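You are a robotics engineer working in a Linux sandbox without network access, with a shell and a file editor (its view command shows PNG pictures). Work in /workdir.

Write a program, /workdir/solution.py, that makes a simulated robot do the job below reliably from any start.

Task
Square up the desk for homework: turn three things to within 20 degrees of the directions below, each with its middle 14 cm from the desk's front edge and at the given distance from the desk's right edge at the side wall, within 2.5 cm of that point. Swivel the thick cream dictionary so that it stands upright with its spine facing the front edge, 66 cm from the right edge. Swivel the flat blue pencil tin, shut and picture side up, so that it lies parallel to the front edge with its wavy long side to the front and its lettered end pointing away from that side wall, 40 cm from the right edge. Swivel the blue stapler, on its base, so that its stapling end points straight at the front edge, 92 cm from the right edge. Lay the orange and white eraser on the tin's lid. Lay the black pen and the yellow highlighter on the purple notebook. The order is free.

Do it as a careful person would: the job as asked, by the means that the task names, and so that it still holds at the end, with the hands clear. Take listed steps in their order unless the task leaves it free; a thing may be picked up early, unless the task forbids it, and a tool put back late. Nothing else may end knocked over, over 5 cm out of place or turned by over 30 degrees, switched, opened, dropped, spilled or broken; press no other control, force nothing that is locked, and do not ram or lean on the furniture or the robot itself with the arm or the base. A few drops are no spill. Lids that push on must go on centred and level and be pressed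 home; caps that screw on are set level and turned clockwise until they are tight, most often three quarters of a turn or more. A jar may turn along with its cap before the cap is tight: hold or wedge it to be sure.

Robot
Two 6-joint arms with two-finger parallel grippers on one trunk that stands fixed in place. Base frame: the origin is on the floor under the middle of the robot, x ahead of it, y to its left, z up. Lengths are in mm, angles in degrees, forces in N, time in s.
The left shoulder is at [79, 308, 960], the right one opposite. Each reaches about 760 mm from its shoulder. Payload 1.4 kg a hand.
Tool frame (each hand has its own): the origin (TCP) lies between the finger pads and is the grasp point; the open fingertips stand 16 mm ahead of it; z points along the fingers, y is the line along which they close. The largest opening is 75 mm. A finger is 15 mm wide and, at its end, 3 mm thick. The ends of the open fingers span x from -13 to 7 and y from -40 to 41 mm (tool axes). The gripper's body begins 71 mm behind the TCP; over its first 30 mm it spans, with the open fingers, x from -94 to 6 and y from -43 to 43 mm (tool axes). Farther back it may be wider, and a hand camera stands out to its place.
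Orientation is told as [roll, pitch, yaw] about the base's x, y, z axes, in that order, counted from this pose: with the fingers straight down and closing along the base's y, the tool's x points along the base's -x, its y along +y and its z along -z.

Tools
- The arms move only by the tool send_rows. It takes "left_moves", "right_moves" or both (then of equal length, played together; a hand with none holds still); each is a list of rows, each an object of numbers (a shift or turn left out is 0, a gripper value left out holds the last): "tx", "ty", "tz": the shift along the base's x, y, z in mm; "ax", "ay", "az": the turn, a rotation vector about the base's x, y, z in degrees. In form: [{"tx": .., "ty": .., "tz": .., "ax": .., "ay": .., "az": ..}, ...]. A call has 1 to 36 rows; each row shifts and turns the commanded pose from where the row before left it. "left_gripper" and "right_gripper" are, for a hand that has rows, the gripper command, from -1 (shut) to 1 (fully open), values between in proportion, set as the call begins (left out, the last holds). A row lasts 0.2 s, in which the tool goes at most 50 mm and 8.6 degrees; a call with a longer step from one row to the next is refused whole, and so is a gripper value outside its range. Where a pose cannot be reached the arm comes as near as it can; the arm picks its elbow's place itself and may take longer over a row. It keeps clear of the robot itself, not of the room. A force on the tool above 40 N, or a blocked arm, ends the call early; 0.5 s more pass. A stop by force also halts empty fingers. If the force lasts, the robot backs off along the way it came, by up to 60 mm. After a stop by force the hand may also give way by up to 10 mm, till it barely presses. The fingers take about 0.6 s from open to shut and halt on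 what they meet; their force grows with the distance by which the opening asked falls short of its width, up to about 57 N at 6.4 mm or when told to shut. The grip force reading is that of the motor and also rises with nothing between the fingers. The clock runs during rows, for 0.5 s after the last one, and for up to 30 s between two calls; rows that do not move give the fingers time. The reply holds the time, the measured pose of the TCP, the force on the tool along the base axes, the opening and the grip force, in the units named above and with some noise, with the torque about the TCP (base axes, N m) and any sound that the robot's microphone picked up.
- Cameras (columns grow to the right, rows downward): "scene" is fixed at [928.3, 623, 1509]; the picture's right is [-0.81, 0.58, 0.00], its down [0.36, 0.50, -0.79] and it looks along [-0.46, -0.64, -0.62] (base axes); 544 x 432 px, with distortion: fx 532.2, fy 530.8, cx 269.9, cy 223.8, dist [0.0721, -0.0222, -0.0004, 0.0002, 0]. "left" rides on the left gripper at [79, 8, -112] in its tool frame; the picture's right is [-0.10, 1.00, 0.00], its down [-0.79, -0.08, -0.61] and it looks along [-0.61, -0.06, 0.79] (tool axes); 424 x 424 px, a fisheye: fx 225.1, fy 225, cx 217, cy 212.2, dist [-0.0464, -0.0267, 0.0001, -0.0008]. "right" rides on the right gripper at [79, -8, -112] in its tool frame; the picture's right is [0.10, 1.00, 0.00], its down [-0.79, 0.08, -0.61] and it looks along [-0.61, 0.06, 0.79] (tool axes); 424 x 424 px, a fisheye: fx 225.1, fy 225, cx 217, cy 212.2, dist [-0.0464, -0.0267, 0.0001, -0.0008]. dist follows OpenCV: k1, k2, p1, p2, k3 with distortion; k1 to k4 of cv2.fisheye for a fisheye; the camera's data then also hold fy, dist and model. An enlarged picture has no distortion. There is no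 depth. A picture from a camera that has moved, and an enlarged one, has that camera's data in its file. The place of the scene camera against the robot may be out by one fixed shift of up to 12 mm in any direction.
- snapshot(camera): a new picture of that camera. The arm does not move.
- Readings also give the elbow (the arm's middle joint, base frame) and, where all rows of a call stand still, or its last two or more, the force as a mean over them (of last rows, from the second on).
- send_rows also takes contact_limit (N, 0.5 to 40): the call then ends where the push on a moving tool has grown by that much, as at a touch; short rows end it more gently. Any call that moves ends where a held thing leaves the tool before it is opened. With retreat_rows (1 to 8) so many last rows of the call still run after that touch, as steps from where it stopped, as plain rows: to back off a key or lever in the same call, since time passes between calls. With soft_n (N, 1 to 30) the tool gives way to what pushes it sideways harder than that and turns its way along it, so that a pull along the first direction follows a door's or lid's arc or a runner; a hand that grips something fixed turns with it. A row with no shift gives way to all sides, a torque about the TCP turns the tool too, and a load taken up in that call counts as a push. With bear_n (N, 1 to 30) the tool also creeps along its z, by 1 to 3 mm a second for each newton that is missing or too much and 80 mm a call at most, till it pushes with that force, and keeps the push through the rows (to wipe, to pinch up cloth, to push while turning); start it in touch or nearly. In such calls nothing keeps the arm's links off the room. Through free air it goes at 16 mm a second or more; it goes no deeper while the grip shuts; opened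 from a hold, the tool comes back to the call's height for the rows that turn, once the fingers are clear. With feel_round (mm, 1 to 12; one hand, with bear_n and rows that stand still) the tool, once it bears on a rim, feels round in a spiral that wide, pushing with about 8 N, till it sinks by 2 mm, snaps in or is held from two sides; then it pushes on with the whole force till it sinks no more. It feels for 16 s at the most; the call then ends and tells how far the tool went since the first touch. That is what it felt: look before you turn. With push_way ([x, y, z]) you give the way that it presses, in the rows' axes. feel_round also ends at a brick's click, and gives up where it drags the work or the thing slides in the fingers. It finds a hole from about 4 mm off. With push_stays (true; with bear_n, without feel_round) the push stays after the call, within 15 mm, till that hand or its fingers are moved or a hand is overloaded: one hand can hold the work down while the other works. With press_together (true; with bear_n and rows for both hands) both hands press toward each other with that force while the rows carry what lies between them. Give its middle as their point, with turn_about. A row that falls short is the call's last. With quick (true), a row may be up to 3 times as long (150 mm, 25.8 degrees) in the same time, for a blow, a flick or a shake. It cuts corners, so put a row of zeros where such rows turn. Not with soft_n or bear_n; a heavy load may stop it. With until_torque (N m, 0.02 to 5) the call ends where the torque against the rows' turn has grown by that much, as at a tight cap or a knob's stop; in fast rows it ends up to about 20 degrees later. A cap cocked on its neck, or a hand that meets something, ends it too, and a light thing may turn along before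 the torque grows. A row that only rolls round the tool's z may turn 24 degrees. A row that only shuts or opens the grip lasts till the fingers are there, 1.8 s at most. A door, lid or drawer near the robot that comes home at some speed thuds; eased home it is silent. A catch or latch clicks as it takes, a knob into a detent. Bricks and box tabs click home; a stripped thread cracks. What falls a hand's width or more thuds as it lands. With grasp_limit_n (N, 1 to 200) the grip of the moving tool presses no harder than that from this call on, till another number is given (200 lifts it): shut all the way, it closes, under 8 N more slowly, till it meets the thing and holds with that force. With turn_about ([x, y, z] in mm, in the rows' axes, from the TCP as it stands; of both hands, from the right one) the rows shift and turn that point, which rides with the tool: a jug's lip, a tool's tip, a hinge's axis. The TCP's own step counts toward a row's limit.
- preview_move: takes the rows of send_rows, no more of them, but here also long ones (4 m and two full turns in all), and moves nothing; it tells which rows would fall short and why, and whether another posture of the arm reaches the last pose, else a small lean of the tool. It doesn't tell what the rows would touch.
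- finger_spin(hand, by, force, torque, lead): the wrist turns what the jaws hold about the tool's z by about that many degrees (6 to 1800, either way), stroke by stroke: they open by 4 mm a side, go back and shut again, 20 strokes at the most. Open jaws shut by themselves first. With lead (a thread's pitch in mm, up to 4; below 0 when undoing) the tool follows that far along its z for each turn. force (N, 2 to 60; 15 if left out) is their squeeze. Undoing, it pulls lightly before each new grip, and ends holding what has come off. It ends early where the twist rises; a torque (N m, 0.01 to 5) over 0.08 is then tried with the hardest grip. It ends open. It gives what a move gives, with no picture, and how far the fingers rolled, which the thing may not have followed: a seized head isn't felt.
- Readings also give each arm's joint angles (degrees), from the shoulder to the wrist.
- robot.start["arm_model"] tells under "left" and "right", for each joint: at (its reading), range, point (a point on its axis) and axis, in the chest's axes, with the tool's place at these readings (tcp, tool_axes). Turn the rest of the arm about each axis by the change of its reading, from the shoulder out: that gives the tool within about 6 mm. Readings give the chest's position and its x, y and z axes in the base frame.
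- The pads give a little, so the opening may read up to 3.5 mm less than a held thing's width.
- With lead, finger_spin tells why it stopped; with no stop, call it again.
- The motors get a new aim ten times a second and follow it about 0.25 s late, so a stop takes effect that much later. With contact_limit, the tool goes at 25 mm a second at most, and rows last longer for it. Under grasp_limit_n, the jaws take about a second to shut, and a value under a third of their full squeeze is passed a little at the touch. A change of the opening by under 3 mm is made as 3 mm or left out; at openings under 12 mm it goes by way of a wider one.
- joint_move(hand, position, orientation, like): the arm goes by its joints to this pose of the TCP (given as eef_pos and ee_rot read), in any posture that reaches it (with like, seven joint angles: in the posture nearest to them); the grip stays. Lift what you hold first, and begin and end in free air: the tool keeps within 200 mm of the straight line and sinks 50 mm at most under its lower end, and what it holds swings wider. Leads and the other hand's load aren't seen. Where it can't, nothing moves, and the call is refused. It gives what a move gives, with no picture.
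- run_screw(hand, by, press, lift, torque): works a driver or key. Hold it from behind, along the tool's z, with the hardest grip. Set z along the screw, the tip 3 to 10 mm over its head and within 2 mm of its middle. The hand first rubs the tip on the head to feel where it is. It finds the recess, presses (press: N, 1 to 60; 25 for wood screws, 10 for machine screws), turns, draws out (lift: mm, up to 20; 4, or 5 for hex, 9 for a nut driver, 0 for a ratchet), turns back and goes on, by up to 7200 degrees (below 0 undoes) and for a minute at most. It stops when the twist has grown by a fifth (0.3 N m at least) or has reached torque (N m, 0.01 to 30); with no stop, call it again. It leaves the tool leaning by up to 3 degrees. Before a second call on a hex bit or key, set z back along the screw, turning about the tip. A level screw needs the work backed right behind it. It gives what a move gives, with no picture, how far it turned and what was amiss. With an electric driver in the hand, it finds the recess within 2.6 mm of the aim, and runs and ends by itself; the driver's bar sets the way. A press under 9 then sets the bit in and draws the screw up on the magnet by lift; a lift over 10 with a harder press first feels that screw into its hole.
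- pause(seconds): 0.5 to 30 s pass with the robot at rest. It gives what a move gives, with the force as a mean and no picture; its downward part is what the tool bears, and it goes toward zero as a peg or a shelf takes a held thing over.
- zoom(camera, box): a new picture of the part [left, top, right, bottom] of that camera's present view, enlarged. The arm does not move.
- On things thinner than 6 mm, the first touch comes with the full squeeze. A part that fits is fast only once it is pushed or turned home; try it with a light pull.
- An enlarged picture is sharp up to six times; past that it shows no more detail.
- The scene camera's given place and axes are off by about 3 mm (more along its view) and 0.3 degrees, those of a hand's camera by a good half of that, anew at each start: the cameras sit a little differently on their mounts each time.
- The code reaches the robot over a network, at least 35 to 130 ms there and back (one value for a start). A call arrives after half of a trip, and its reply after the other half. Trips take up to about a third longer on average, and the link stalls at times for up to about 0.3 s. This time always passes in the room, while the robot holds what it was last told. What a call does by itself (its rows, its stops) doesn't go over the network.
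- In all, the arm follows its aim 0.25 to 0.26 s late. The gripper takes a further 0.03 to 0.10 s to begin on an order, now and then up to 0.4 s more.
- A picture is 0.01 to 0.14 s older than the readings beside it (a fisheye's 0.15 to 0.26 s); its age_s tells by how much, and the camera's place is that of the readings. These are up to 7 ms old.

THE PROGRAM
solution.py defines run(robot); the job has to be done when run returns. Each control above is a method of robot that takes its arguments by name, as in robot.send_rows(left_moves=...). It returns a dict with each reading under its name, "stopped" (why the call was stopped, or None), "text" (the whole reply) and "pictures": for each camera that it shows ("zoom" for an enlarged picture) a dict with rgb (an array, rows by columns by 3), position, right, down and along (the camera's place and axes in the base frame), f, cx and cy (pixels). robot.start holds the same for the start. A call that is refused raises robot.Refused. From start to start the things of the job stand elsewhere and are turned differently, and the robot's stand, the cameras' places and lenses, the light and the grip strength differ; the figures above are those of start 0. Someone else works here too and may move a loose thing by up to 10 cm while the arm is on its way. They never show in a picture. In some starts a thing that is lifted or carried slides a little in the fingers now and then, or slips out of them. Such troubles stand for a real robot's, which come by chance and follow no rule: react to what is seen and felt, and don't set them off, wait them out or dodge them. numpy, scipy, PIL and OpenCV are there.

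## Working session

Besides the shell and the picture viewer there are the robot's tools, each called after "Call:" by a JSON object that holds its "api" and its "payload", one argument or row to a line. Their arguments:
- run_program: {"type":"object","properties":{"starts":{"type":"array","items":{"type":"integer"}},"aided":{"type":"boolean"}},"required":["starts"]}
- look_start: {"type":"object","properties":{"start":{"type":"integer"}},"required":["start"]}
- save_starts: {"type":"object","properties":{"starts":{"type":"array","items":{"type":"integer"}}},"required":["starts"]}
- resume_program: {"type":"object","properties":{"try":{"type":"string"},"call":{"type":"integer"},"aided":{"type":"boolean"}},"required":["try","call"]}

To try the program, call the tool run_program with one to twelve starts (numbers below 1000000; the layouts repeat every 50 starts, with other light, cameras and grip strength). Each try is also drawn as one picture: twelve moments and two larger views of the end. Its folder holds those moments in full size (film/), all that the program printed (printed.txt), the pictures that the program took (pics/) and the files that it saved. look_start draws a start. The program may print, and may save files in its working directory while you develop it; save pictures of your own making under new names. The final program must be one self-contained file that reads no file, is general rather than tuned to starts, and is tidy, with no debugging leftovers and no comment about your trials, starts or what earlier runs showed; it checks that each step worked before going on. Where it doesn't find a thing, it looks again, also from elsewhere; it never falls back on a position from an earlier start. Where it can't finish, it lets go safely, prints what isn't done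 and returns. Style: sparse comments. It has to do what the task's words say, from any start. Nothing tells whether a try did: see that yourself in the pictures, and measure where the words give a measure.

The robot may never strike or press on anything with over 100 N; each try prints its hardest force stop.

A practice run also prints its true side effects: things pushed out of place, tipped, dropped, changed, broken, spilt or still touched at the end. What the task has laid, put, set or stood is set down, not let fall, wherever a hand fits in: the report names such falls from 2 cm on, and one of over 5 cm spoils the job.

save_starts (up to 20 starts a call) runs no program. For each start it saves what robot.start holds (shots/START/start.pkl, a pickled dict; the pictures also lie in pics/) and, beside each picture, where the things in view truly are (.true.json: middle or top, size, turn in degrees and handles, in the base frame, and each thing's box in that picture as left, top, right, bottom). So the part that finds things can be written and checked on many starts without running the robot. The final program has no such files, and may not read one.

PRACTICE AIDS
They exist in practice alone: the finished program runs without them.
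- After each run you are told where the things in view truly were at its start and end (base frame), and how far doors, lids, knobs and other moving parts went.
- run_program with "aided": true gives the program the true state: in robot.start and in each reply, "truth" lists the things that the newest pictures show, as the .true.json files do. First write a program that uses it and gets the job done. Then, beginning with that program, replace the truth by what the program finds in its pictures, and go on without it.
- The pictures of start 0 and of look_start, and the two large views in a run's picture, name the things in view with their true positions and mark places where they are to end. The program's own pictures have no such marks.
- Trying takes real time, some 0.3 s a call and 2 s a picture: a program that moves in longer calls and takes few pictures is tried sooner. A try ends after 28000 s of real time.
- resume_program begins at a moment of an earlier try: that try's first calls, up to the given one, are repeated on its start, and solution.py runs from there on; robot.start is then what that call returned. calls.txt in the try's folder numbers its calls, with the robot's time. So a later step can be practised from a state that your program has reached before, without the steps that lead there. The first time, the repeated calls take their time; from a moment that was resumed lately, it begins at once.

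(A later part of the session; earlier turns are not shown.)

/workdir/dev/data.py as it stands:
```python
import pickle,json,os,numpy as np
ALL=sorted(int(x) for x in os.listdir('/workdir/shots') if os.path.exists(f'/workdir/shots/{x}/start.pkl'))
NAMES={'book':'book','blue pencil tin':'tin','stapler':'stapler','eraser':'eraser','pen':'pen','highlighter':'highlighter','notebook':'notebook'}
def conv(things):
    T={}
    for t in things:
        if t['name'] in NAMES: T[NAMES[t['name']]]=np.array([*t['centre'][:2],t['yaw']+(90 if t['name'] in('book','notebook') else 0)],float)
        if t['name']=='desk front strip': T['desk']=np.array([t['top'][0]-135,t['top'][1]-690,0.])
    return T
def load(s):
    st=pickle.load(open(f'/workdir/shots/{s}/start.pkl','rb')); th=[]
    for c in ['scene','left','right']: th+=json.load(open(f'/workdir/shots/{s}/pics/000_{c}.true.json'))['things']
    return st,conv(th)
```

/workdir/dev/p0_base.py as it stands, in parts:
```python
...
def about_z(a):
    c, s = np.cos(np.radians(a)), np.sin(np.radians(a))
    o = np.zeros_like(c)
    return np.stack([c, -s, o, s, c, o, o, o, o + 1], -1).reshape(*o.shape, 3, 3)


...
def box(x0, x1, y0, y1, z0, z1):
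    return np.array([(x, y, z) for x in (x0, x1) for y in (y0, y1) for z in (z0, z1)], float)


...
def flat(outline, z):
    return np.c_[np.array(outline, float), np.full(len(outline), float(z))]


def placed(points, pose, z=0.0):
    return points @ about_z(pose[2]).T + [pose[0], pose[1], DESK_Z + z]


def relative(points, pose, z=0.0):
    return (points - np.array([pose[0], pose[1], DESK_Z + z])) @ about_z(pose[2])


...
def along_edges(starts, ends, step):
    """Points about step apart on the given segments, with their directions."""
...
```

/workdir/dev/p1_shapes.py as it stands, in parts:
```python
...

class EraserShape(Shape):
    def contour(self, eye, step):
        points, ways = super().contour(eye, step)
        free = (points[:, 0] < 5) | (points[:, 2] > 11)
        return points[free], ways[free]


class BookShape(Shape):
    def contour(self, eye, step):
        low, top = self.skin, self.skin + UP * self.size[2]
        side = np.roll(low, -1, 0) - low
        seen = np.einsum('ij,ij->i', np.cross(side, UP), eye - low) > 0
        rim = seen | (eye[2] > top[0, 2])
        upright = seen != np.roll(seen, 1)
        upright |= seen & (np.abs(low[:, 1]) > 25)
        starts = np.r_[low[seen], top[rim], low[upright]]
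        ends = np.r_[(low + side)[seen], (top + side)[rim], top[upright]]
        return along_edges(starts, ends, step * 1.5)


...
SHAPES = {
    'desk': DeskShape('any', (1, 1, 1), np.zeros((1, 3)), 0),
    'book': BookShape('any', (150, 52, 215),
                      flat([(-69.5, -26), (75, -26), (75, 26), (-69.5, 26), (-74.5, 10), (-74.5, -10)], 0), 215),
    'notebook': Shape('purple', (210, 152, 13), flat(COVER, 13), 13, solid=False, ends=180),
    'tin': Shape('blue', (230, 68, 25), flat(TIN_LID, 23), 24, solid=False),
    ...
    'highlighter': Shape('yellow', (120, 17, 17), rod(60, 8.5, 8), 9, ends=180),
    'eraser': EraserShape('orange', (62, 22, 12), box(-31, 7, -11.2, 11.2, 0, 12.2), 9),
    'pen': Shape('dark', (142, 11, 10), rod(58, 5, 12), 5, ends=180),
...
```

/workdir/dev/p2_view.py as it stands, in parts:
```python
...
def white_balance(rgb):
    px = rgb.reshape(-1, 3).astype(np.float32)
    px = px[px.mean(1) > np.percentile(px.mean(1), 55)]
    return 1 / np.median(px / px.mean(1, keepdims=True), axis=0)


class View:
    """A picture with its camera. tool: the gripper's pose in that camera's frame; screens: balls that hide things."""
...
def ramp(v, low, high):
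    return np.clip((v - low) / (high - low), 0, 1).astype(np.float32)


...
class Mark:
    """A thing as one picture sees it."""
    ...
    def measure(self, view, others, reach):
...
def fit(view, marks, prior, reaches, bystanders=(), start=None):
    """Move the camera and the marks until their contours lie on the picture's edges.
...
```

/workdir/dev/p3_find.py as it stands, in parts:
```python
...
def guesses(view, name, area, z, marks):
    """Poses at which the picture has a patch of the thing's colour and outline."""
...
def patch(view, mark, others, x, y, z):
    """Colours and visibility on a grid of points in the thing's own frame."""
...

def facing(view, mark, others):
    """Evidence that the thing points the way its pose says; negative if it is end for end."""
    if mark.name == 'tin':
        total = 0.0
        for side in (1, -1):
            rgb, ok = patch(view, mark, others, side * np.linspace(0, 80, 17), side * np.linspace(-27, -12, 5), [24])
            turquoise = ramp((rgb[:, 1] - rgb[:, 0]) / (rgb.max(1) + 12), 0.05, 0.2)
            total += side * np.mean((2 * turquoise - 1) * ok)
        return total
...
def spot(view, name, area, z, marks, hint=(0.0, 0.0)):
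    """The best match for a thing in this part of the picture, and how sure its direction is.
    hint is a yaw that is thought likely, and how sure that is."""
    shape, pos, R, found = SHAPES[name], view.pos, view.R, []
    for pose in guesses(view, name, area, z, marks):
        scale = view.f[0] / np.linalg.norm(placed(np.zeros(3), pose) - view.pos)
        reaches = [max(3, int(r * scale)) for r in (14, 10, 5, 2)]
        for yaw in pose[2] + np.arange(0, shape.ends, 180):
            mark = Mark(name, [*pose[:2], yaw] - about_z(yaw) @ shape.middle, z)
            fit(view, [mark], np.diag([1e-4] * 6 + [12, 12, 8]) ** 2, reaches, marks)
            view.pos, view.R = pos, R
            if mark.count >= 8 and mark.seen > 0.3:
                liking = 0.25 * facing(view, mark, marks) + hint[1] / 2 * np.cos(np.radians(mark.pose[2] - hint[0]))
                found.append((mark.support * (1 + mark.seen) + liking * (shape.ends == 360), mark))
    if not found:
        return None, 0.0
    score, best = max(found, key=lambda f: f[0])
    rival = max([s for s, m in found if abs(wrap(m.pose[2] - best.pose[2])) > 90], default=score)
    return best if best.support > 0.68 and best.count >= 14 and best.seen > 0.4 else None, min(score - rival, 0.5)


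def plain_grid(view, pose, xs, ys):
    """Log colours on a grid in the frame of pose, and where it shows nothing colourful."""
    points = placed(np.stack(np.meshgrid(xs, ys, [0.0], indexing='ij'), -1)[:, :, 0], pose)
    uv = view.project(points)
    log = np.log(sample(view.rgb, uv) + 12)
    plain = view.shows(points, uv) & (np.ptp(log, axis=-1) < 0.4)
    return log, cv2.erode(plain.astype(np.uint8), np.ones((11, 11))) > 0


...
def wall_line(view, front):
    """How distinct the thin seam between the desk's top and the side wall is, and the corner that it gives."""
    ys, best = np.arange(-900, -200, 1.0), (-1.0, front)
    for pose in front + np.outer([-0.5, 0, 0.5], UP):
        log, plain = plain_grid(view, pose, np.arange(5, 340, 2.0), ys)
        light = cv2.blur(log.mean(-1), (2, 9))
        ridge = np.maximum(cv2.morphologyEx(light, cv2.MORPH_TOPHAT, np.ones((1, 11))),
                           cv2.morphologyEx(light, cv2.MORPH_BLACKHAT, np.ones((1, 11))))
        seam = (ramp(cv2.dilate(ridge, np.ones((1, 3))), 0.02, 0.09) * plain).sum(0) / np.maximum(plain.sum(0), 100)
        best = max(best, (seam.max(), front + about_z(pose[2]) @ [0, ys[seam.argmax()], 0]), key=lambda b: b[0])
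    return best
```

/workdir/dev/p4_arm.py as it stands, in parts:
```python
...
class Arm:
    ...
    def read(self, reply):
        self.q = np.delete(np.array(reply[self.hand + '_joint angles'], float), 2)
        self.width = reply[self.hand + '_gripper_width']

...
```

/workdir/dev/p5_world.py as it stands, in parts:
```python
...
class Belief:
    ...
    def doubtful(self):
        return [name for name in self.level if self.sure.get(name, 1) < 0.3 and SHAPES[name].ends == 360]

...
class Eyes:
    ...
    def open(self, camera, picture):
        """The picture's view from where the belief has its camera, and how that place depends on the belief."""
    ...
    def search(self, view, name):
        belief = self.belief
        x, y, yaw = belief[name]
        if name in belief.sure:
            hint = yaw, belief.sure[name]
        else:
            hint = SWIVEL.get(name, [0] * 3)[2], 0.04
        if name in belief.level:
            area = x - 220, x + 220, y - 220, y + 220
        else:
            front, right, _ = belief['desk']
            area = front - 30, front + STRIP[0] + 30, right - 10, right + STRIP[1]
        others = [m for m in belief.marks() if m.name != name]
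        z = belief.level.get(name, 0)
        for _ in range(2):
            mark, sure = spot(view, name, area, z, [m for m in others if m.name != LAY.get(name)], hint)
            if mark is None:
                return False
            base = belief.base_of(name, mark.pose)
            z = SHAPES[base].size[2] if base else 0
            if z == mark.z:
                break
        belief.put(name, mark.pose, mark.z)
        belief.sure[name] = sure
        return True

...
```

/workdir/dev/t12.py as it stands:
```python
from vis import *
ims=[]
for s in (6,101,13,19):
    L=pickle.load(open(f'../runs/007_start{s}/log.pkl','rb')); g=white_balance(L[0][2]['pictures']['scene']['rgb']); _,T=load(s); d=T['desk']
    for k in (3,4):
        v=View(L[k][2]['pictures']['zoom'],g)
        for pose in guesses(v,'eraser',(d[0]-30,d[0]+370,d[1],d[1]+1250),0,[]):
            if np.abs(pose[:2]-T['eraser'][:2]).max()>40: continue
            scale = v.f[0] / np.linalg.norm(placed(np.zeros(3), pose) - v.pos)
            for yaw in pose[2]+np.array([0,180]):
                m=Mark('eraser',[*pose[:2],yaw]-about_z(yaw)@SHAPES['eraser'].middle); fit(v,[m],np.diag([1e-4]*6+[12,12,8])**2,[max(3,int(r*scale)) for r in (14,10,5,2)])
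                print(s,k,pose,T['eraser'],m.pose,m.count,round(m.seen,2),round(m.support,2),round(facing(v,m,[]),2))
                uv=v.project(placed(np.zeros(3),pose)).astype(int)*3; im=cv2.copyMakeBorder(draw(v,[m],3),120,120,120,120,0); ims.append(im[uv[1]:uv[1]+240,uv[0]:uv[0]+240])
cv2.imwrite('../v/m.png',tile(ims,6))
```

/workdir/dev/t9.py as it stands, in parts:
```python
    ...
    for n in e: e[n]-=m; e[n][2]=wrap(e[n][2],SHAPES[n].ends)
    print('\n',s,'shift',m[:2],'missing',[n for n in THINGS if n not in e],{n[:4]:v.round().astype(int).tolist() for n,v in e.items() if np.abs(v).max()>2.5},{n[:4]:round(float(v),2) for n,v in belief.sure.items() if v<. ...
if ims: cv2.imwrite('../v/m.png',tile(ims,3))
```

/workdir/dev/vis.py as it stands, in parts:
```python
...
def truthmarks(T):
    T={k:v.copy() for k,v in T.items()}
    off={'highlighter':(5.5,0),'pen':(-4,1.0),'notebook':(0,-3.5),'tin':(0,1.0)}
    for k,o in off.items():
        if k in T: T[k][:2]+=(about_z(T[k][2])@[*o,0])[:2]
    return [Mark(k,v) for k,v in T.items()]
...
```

View /workdir/v/m.png

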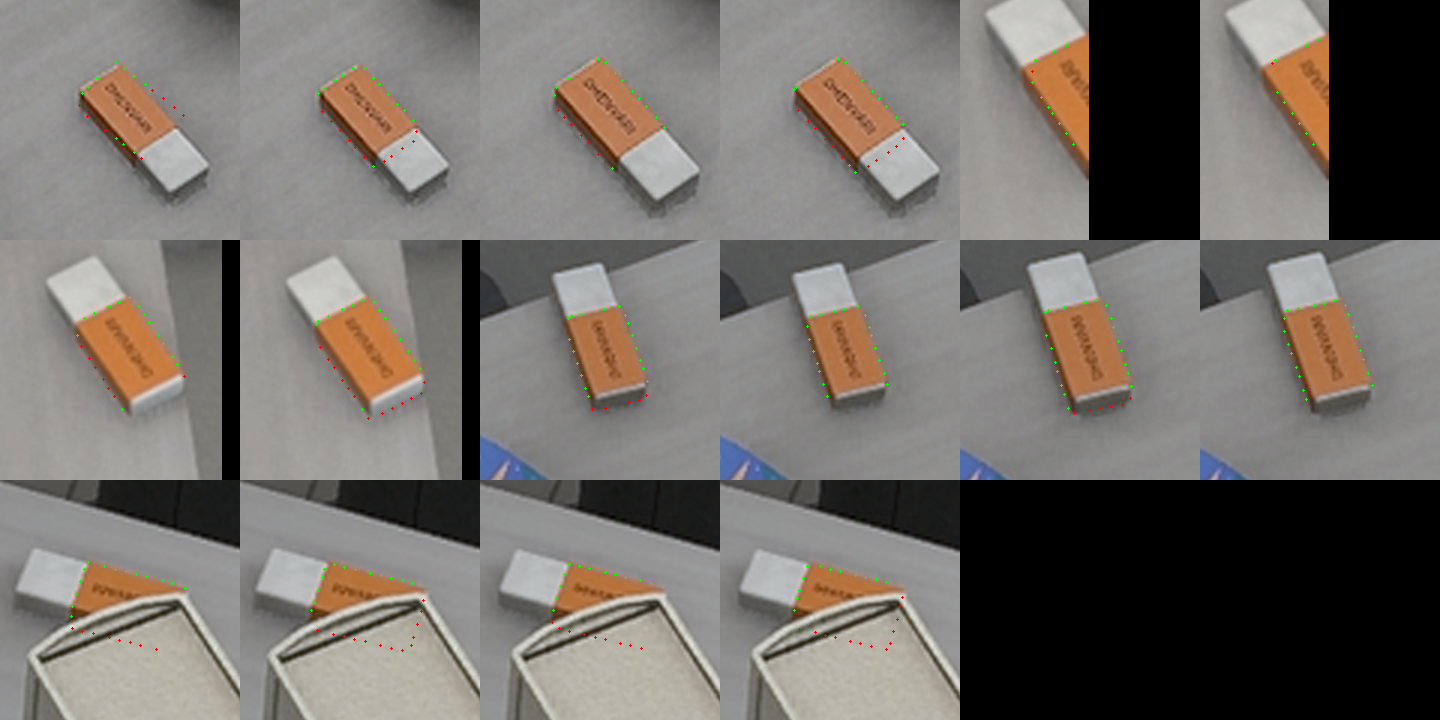

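```bash
cd /workdir/dev && python - <<'E'
s=open('p1_shapes.py').read()
a=s.index("class EraserShape"); b=s.index("class BookShape")
s=s[:a]+'''class SleeveShape(Shape):
    def contour(self, eye, step):
        starts, ends = self.skin.copy(), np.roll(self.skin, -1, 0)
        near = (starts[:, 1] == ends[:, 1]) & (eye[1] / starts[:, 1] > 1)
        starts[near, 2] = ends[near, 2] = 1.5
        return along_edges(starts, ends, step * 0.6)


'''+s[b:]
s=s.replace("EraserShape('orange', (62, 22, 12), box(-31, 7, -11.2, 11.2, 0, 12.2), 9)","SleeveShape('orange', (62, 22, 12), flat([(-29.5, -11), (7, -11), (7, 11), (-29.5, 11)], 12), 9)")
open('p1_shapes.py','w').write(s)
s=open('p3_find.py').read()
s=s.replace("for r in (14, 10, 5, 2)]","for r in (14, 10, 7, 4, 2)]")
s=s.replace("ys[seam.argmax()], 0])","ys[seam.argmax()] - 2, 0])")
open('p3_find.py','w').write(s)
E
python t12.py; python t9.py | grep shift
```

```text
6 3 [498.   0.   0.] [509.   8.   1.] [510.1   1.9   0.6] 23 1.0 0.8 0.82
6 3 [498.   0.   0.] [509.   8.   1.] [487.7   3.7 178. ] 23 1.0 0.83 -0.83
6 4 [498.   0.   0.] [509.   8.   1.] [510.1   1.9   1.3] 25 1.0 0.74 0.79
6 4 [498.   0.   0.] [509.   8.   1.] [487.7   3.7 176.8] 26 1.0 0.78 -0.79
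101 3 [336. -18. 108.] [343. -32. -66.] [327.8  -9.3 113.1] 11 0.34 1.0 -0.0
101 3 [336. -18. 108.] [343. -32. -66.] [336.6 -29.9 293.2] 13 0.39 1.0 0.0
101 4 [336. -20. 108.] [343. -32. -66.] [329.6  -7.8 110.8] 26 1.0 0.85 -1.0
101 4 [336. -20. 108.] [343. -32. -66.] [337.5 -28.9 290.5] 27 1.0 0.88 1.0
13 3 [402.  42. 168.] [400.  51. 172.] [392.5  44.8 171.1] 24 1.0 0.95 1.0
13 3 [402.  42. 168.] [400.  51. 172.] [414.7  41.1 350.9] 23 1.0 0.97 -1.0
13 4 [402.  42. 168.] [400.  51. 172.] [392.6  44.9 170.8] 26 1.0 0.97 1.0
13 4 [402.  42. 168.] [400.  51. 172.] [414.8  41.3 351.1] 25 1.0 0.97 -1.0
19 3 [402.   8. 132.] [415.  10. -90.] [389.5  13.3 129.9] 25 1.0 0.35 -0.59
19 3 [402.   8. 132.] [415.  10. -90.] [402.8  -3.  308.7] 26 1.0 0.37 1.0
19 4 [402.   8. 132.] [415.  10. -90.] [389.2  13.9 129.1] 24 1.0 0.36 -0.71
19 4 [402.   8. 132.] [415.  10. -90.] [404.6  -4.7 310.5] 25 1.0 0.35 0.76
 10 shift [ 5.6 -3.9] missing [] {'book': [-5, 2, 5], 'tin': [-1, -3, 0], 'stap': [-2, -4, 0]} {'note': 0.0, 'high': 0.0, 'pen': 0.0, 'eras': 0.15}
 101 shift [ -2.8 -10.6] missing [] {'desk': [1, 4, 0], 'note': [0, 4, 0], 'pen': [-1, -12, -1]} {'note': 0.01, 'high': 0.0, 'pen': 0.0}
 107 shift [ 3.9 -9.6] missing [] {'desk': [1, 3, 0], 'note': [1, 4, 0], 'stap': [-3, -1, 0], 'pen': [0, -5, 1], 'book': [1, 2, 179]} {'book': 0.09, 'note': 0.0, 'high': 0.0, 'pen': 0.0}
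 116 shift [-0.3  5.2] missing [] {'note': [0, 4, 0], 'pen': [1, -12, 0]} {'note': 0.0, 'high': 0.0, 'pen': 0.1}
 13 shift [-5.3 -5.3] missing [] {'desk': [-1, 4, -1], 'book': [4, -2, -1], 'stap': [6, -3, 0]} {'note': 0.0, 'high': 0.0, 'pen': 0.0}
 17 shift [-0.3 -8.1] missing [] {'desk': [0, 4, 0]} {'note': 0.0, 'high': 0.0, 'pen': 0.0}
 19 shift [-4.4 -7.1] missing [] {'desk': [-2, 4, 0], 'eras': [1, -1, -3]} {'note': 0.0, 'high': 0.0, 'pen': 0.0}
 3 shift [-1.7 15.3] missing [] {'desk': [2, 3, 0], 'note': [1, 4, 0], 'stap': [-3, -4, 0], 'pen': [3, 5, 1]} {'note': 0.0, 'high': 0.0, 'pen': 0.0}
 56 shift [2. 0.] missing [] {'desk': [1, 3, 0], 'stap': [-3, 2, -1]} {'note': 0.0, 'high': 0.0, 'pen': 0.0}
 6 shift [ 2.1 -5.6] missing [] {'desk': [1, 3, 0]} {'note': 0.0, 'high': 0.0, 'pen': 0.0}
```

```bash
cd /workdir/dev && python - <<'E'
s=open('p3_find.py').read()
a=s.index("def facing"); b=s.index("def plain_grid")
s=s[:a]+'''def spine_gap(view, mark, others, end):
    """How clearly the book's top has, at that end, the dark gap between pages and spine."""
    rgb, ok = patch(view, mark, others, end * np.arange(56, 80, 0.5), np.linspace(-12, 12, 5), [215])
    light = rgb.mean(1).reshape(-1, 5)
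    gap = cv2.morphologyEx(light, cv2.MORPH_BLACKHAT, np.ones((21, 1))) / (np.median(light) + 5)
    return float(ramp(np.median(gap.max(0)), 0.05, 0.25)) if ok.all() else np.nan


def title(view, mark, others):
    """Positive if the cover in view has lettering just where it should, or none where it should not."""
    eye = relative(view.pos, mark.pose)
    side = np.sign(eye[1])
    squareness = (abs(eye[1]) - 26) / np.linalg.norm(eye - [0, 0, 130])
    rgb, ok = patch(view, mark, others, np.linspace(-45, 45, 31), [26 * side], np.arange(80, 190, 2.0))
    if squareness < 0.15 or ok.mean() < 0.6:
        return 0.0
    light = rgb.mean(1).reshape(31, -1)
    paper = cv2.morphologyEx(light, cv2.MORPH_CLOSE, np.ones((1, 15)))
    ink = np.percentile((1 - light / (paper + 5)).ravel()[ok], 93)
    return -side * (2 * ramp(ink, 0.1, 0.22) - 1) * min(1.0, 3 * squareness)


def facing(view, mark, others):
    """Evidence that the thing points the way its pose says; it is lower if the thing is end for end."""
    if mark.name == 'tin':
        total = 0.0
        for side in (1, -1):
            rgb, ok = patch(view, mark, others, side * np.linspace(0, 80, 17), side * np.linspace(-27, -12, 5), [24])
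            turquoise = ramp((rgb[:, 1] - rgb[:, 0]) / (rgb.max(1) + 12), 0.05, 0.2)
            total += side * np.mean((2 * turquoise - 1) * ok)
        return total + 3 * mark.support
    if mark.name == 'book':
        gaps = [spine_gap(view, mark, others, end) for end in (-1, 1)]
        return title(view, mark, others) + np.nan_to_num(gaps[0] - gaps[1])
    if mark.name == 'eraser':
        ends = [patch(view, mark, others, np.linspace(x, x + 14, 5), [-4, 0, 4], [12]) for x in (12, -50)]
        (white, seen), (beyond, seen_beyond) = ends
        return float(np.clip(3 * np.log((white.min(1).mean() + 9) / (beyond.min(1).mean() + 9)), -1, 1)
                     * seen.mean() * seen_beyond.mean())
    if mark.name == 'stapler':
        sole = Mark('sole', mark.pose, mark.z)
        sole.measure(view, others, 5)
        return 4 * sole.support + 3 * mark.support
    return 0.0


def spot(view, name, area, z, marks, hint=(0.0, 0.0)):
    """The best match for a thing in this part of the picture, and how sure its direction is.
    hint is a yaw that is thought likely, and how sure that is."""
    shape, pos, R, found = SHAPES[name], view.pos, view.R, []
    for pose in guesses(view, name, area, z, marks):
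        scale = view.f[0] / np.linalg.norm(placed(np.zeros(3), pose) - view.pos)
        reaches, ways = [max(3, int(r * scale)) for r in (14, 10, 7, 4, 2)], []
        for yaw in pose[2] + np.arange(0, shape.ends, 180):
            mark = Mark(name, [*pose[:2], yaw] - about_z(yaw) @ shape.middle, z)
            fit(view, [mark], np.diag([1e-4] * 6 + [12, 12, 8]) ** 2, reaches, marks)
            view.pos, view.R = pos, R
            ways.append((facing(view, mark, marks) + hint[1] * np.cos(np.radians(yaw - hint[0])) / 2, mark))
        ways.sort(key=lambda way: -way[0])
        liking, mark = ways[0]
        if mark.support > 0.68 and mark.count >= 14 and mark.seen > 0.4:
            found.append((mark.support * (1 + mark.seen), mark, min(liking - ways[-1][0], 3.0)))
    return max(found, key=lambda f: f[0], default=(0, None, 0))[1:]


'''+s[b:]
open('p3_find.py','w').write(s)
s=open('p5_world.py').read()
s=s.replace("self.sure.get(name, 1) < 0.3","self.sure.get(name, 9) < 2").replace("[2], 0.04","[2], 0.3")
open('p5_world.py','w').write(s)
E
sed -i "s/if v<.25})/if v<2 and SHAPES[n].ends==360})/" t9.py; python t9.py | grep shift
cat > t13.py <<'E'
from vis import *
cams=pickle.load(open('scenecams.pkl','rb')); out={}
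for s in ALL:
    st,T=load(s); pic=st['pictures']['scene']; v=View(pic,white_balance(pic['rgb'])); v.pos,v.R=cams[s]; TM=truthmarks(T)
    for m in TM:
        if m.name in('book','tin','stapler'):
            x,y,_=m.pose; k,sure=spot(v,m.name,(x-220,x+220,y-220,y+220),0,[o for o in TM if o is not m])
            out.setdefault(m.name,[]).append(np.nan if k is None else sure*np.sign(np.cos(np.radians(k.pose[2]-m.pose[2]))))
for n,e in out.items(): print(n,np.sort(e)[:14].round(2).tolist(),np.isnan(e).sum())
E
python t13.py
```

```text
 10 shift [ 5.7 -5. ] missing [] {'tin': [-1, -3, 0], 'stap': [-3, -3, 0]} {'eras': 0.63}
 101 shift [-3.3 -9.1] missing [] {'desk': [1, 5, 0], 'note': [0, 4, 0], 'pen': [0, -6, -1]} {}
 107 shift [ 3.5 -9.9] missing [] {'desk': [1, 3, 0], 'note': [1, 4, 0], 'stap': [-3, -1, 0], 'pen': [1, -5, 1]} {'book': 0.32}
 116 shift [-0.1  5.5] missing [] {'note': [0, 4, 0], 'pen': [1, -12, 0]} {}
 13 shift [-5.9 -5.5] missing [] {'desk': [-1, 4, 0], 'book': [4, -2, -1], 'stap': [6, -2, 0]} {}
 17 shift [ 0.1 -8.7] missing [] {'desk': [0, 4, 0]} {'stap': 0.82}
 19 shift [-5.6 -7.1] missing [] {'desk': [-2, 4, 0], 'stap': [3, 0, -1], 'eras': [3, -1, -3]} {'eras': 1.13}
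 3 shift [-2.6 15. ] missing [] {'desk': [2, 3, 0], 'note': [1, 4, 0], 'stap': [-3, -4, 0], 'pen': [3, 5, 1]} {}
 56 shift [ 2.1 -0.2] missing [] {'desk': [1, 3, 0]} {}
 6 shift [ 2.  -6.3] missing [] {'desk': [1, 3, 0]} {}
book [0.0, 0.45, 0.51, 0.59, 0.6, 0.63, 0.72, 0.8, 0.83, 0.95, 1.0, 1.0, 1.0, 1.0] 1
stapler [0.07, 0.39, 0.47, 0.63, 0.71, 0.72, 0.72, 0.72, 0.8, 0.81, 0.82, 0.83, 0.84, 0.87] 0
tin [0.68, 0.81, 1.42, 1.47, 1.82, 1.86, 1.9, 2.07, 2.11, 2.23, 2.24, 2.28, 2.32, 2.34] 0
```

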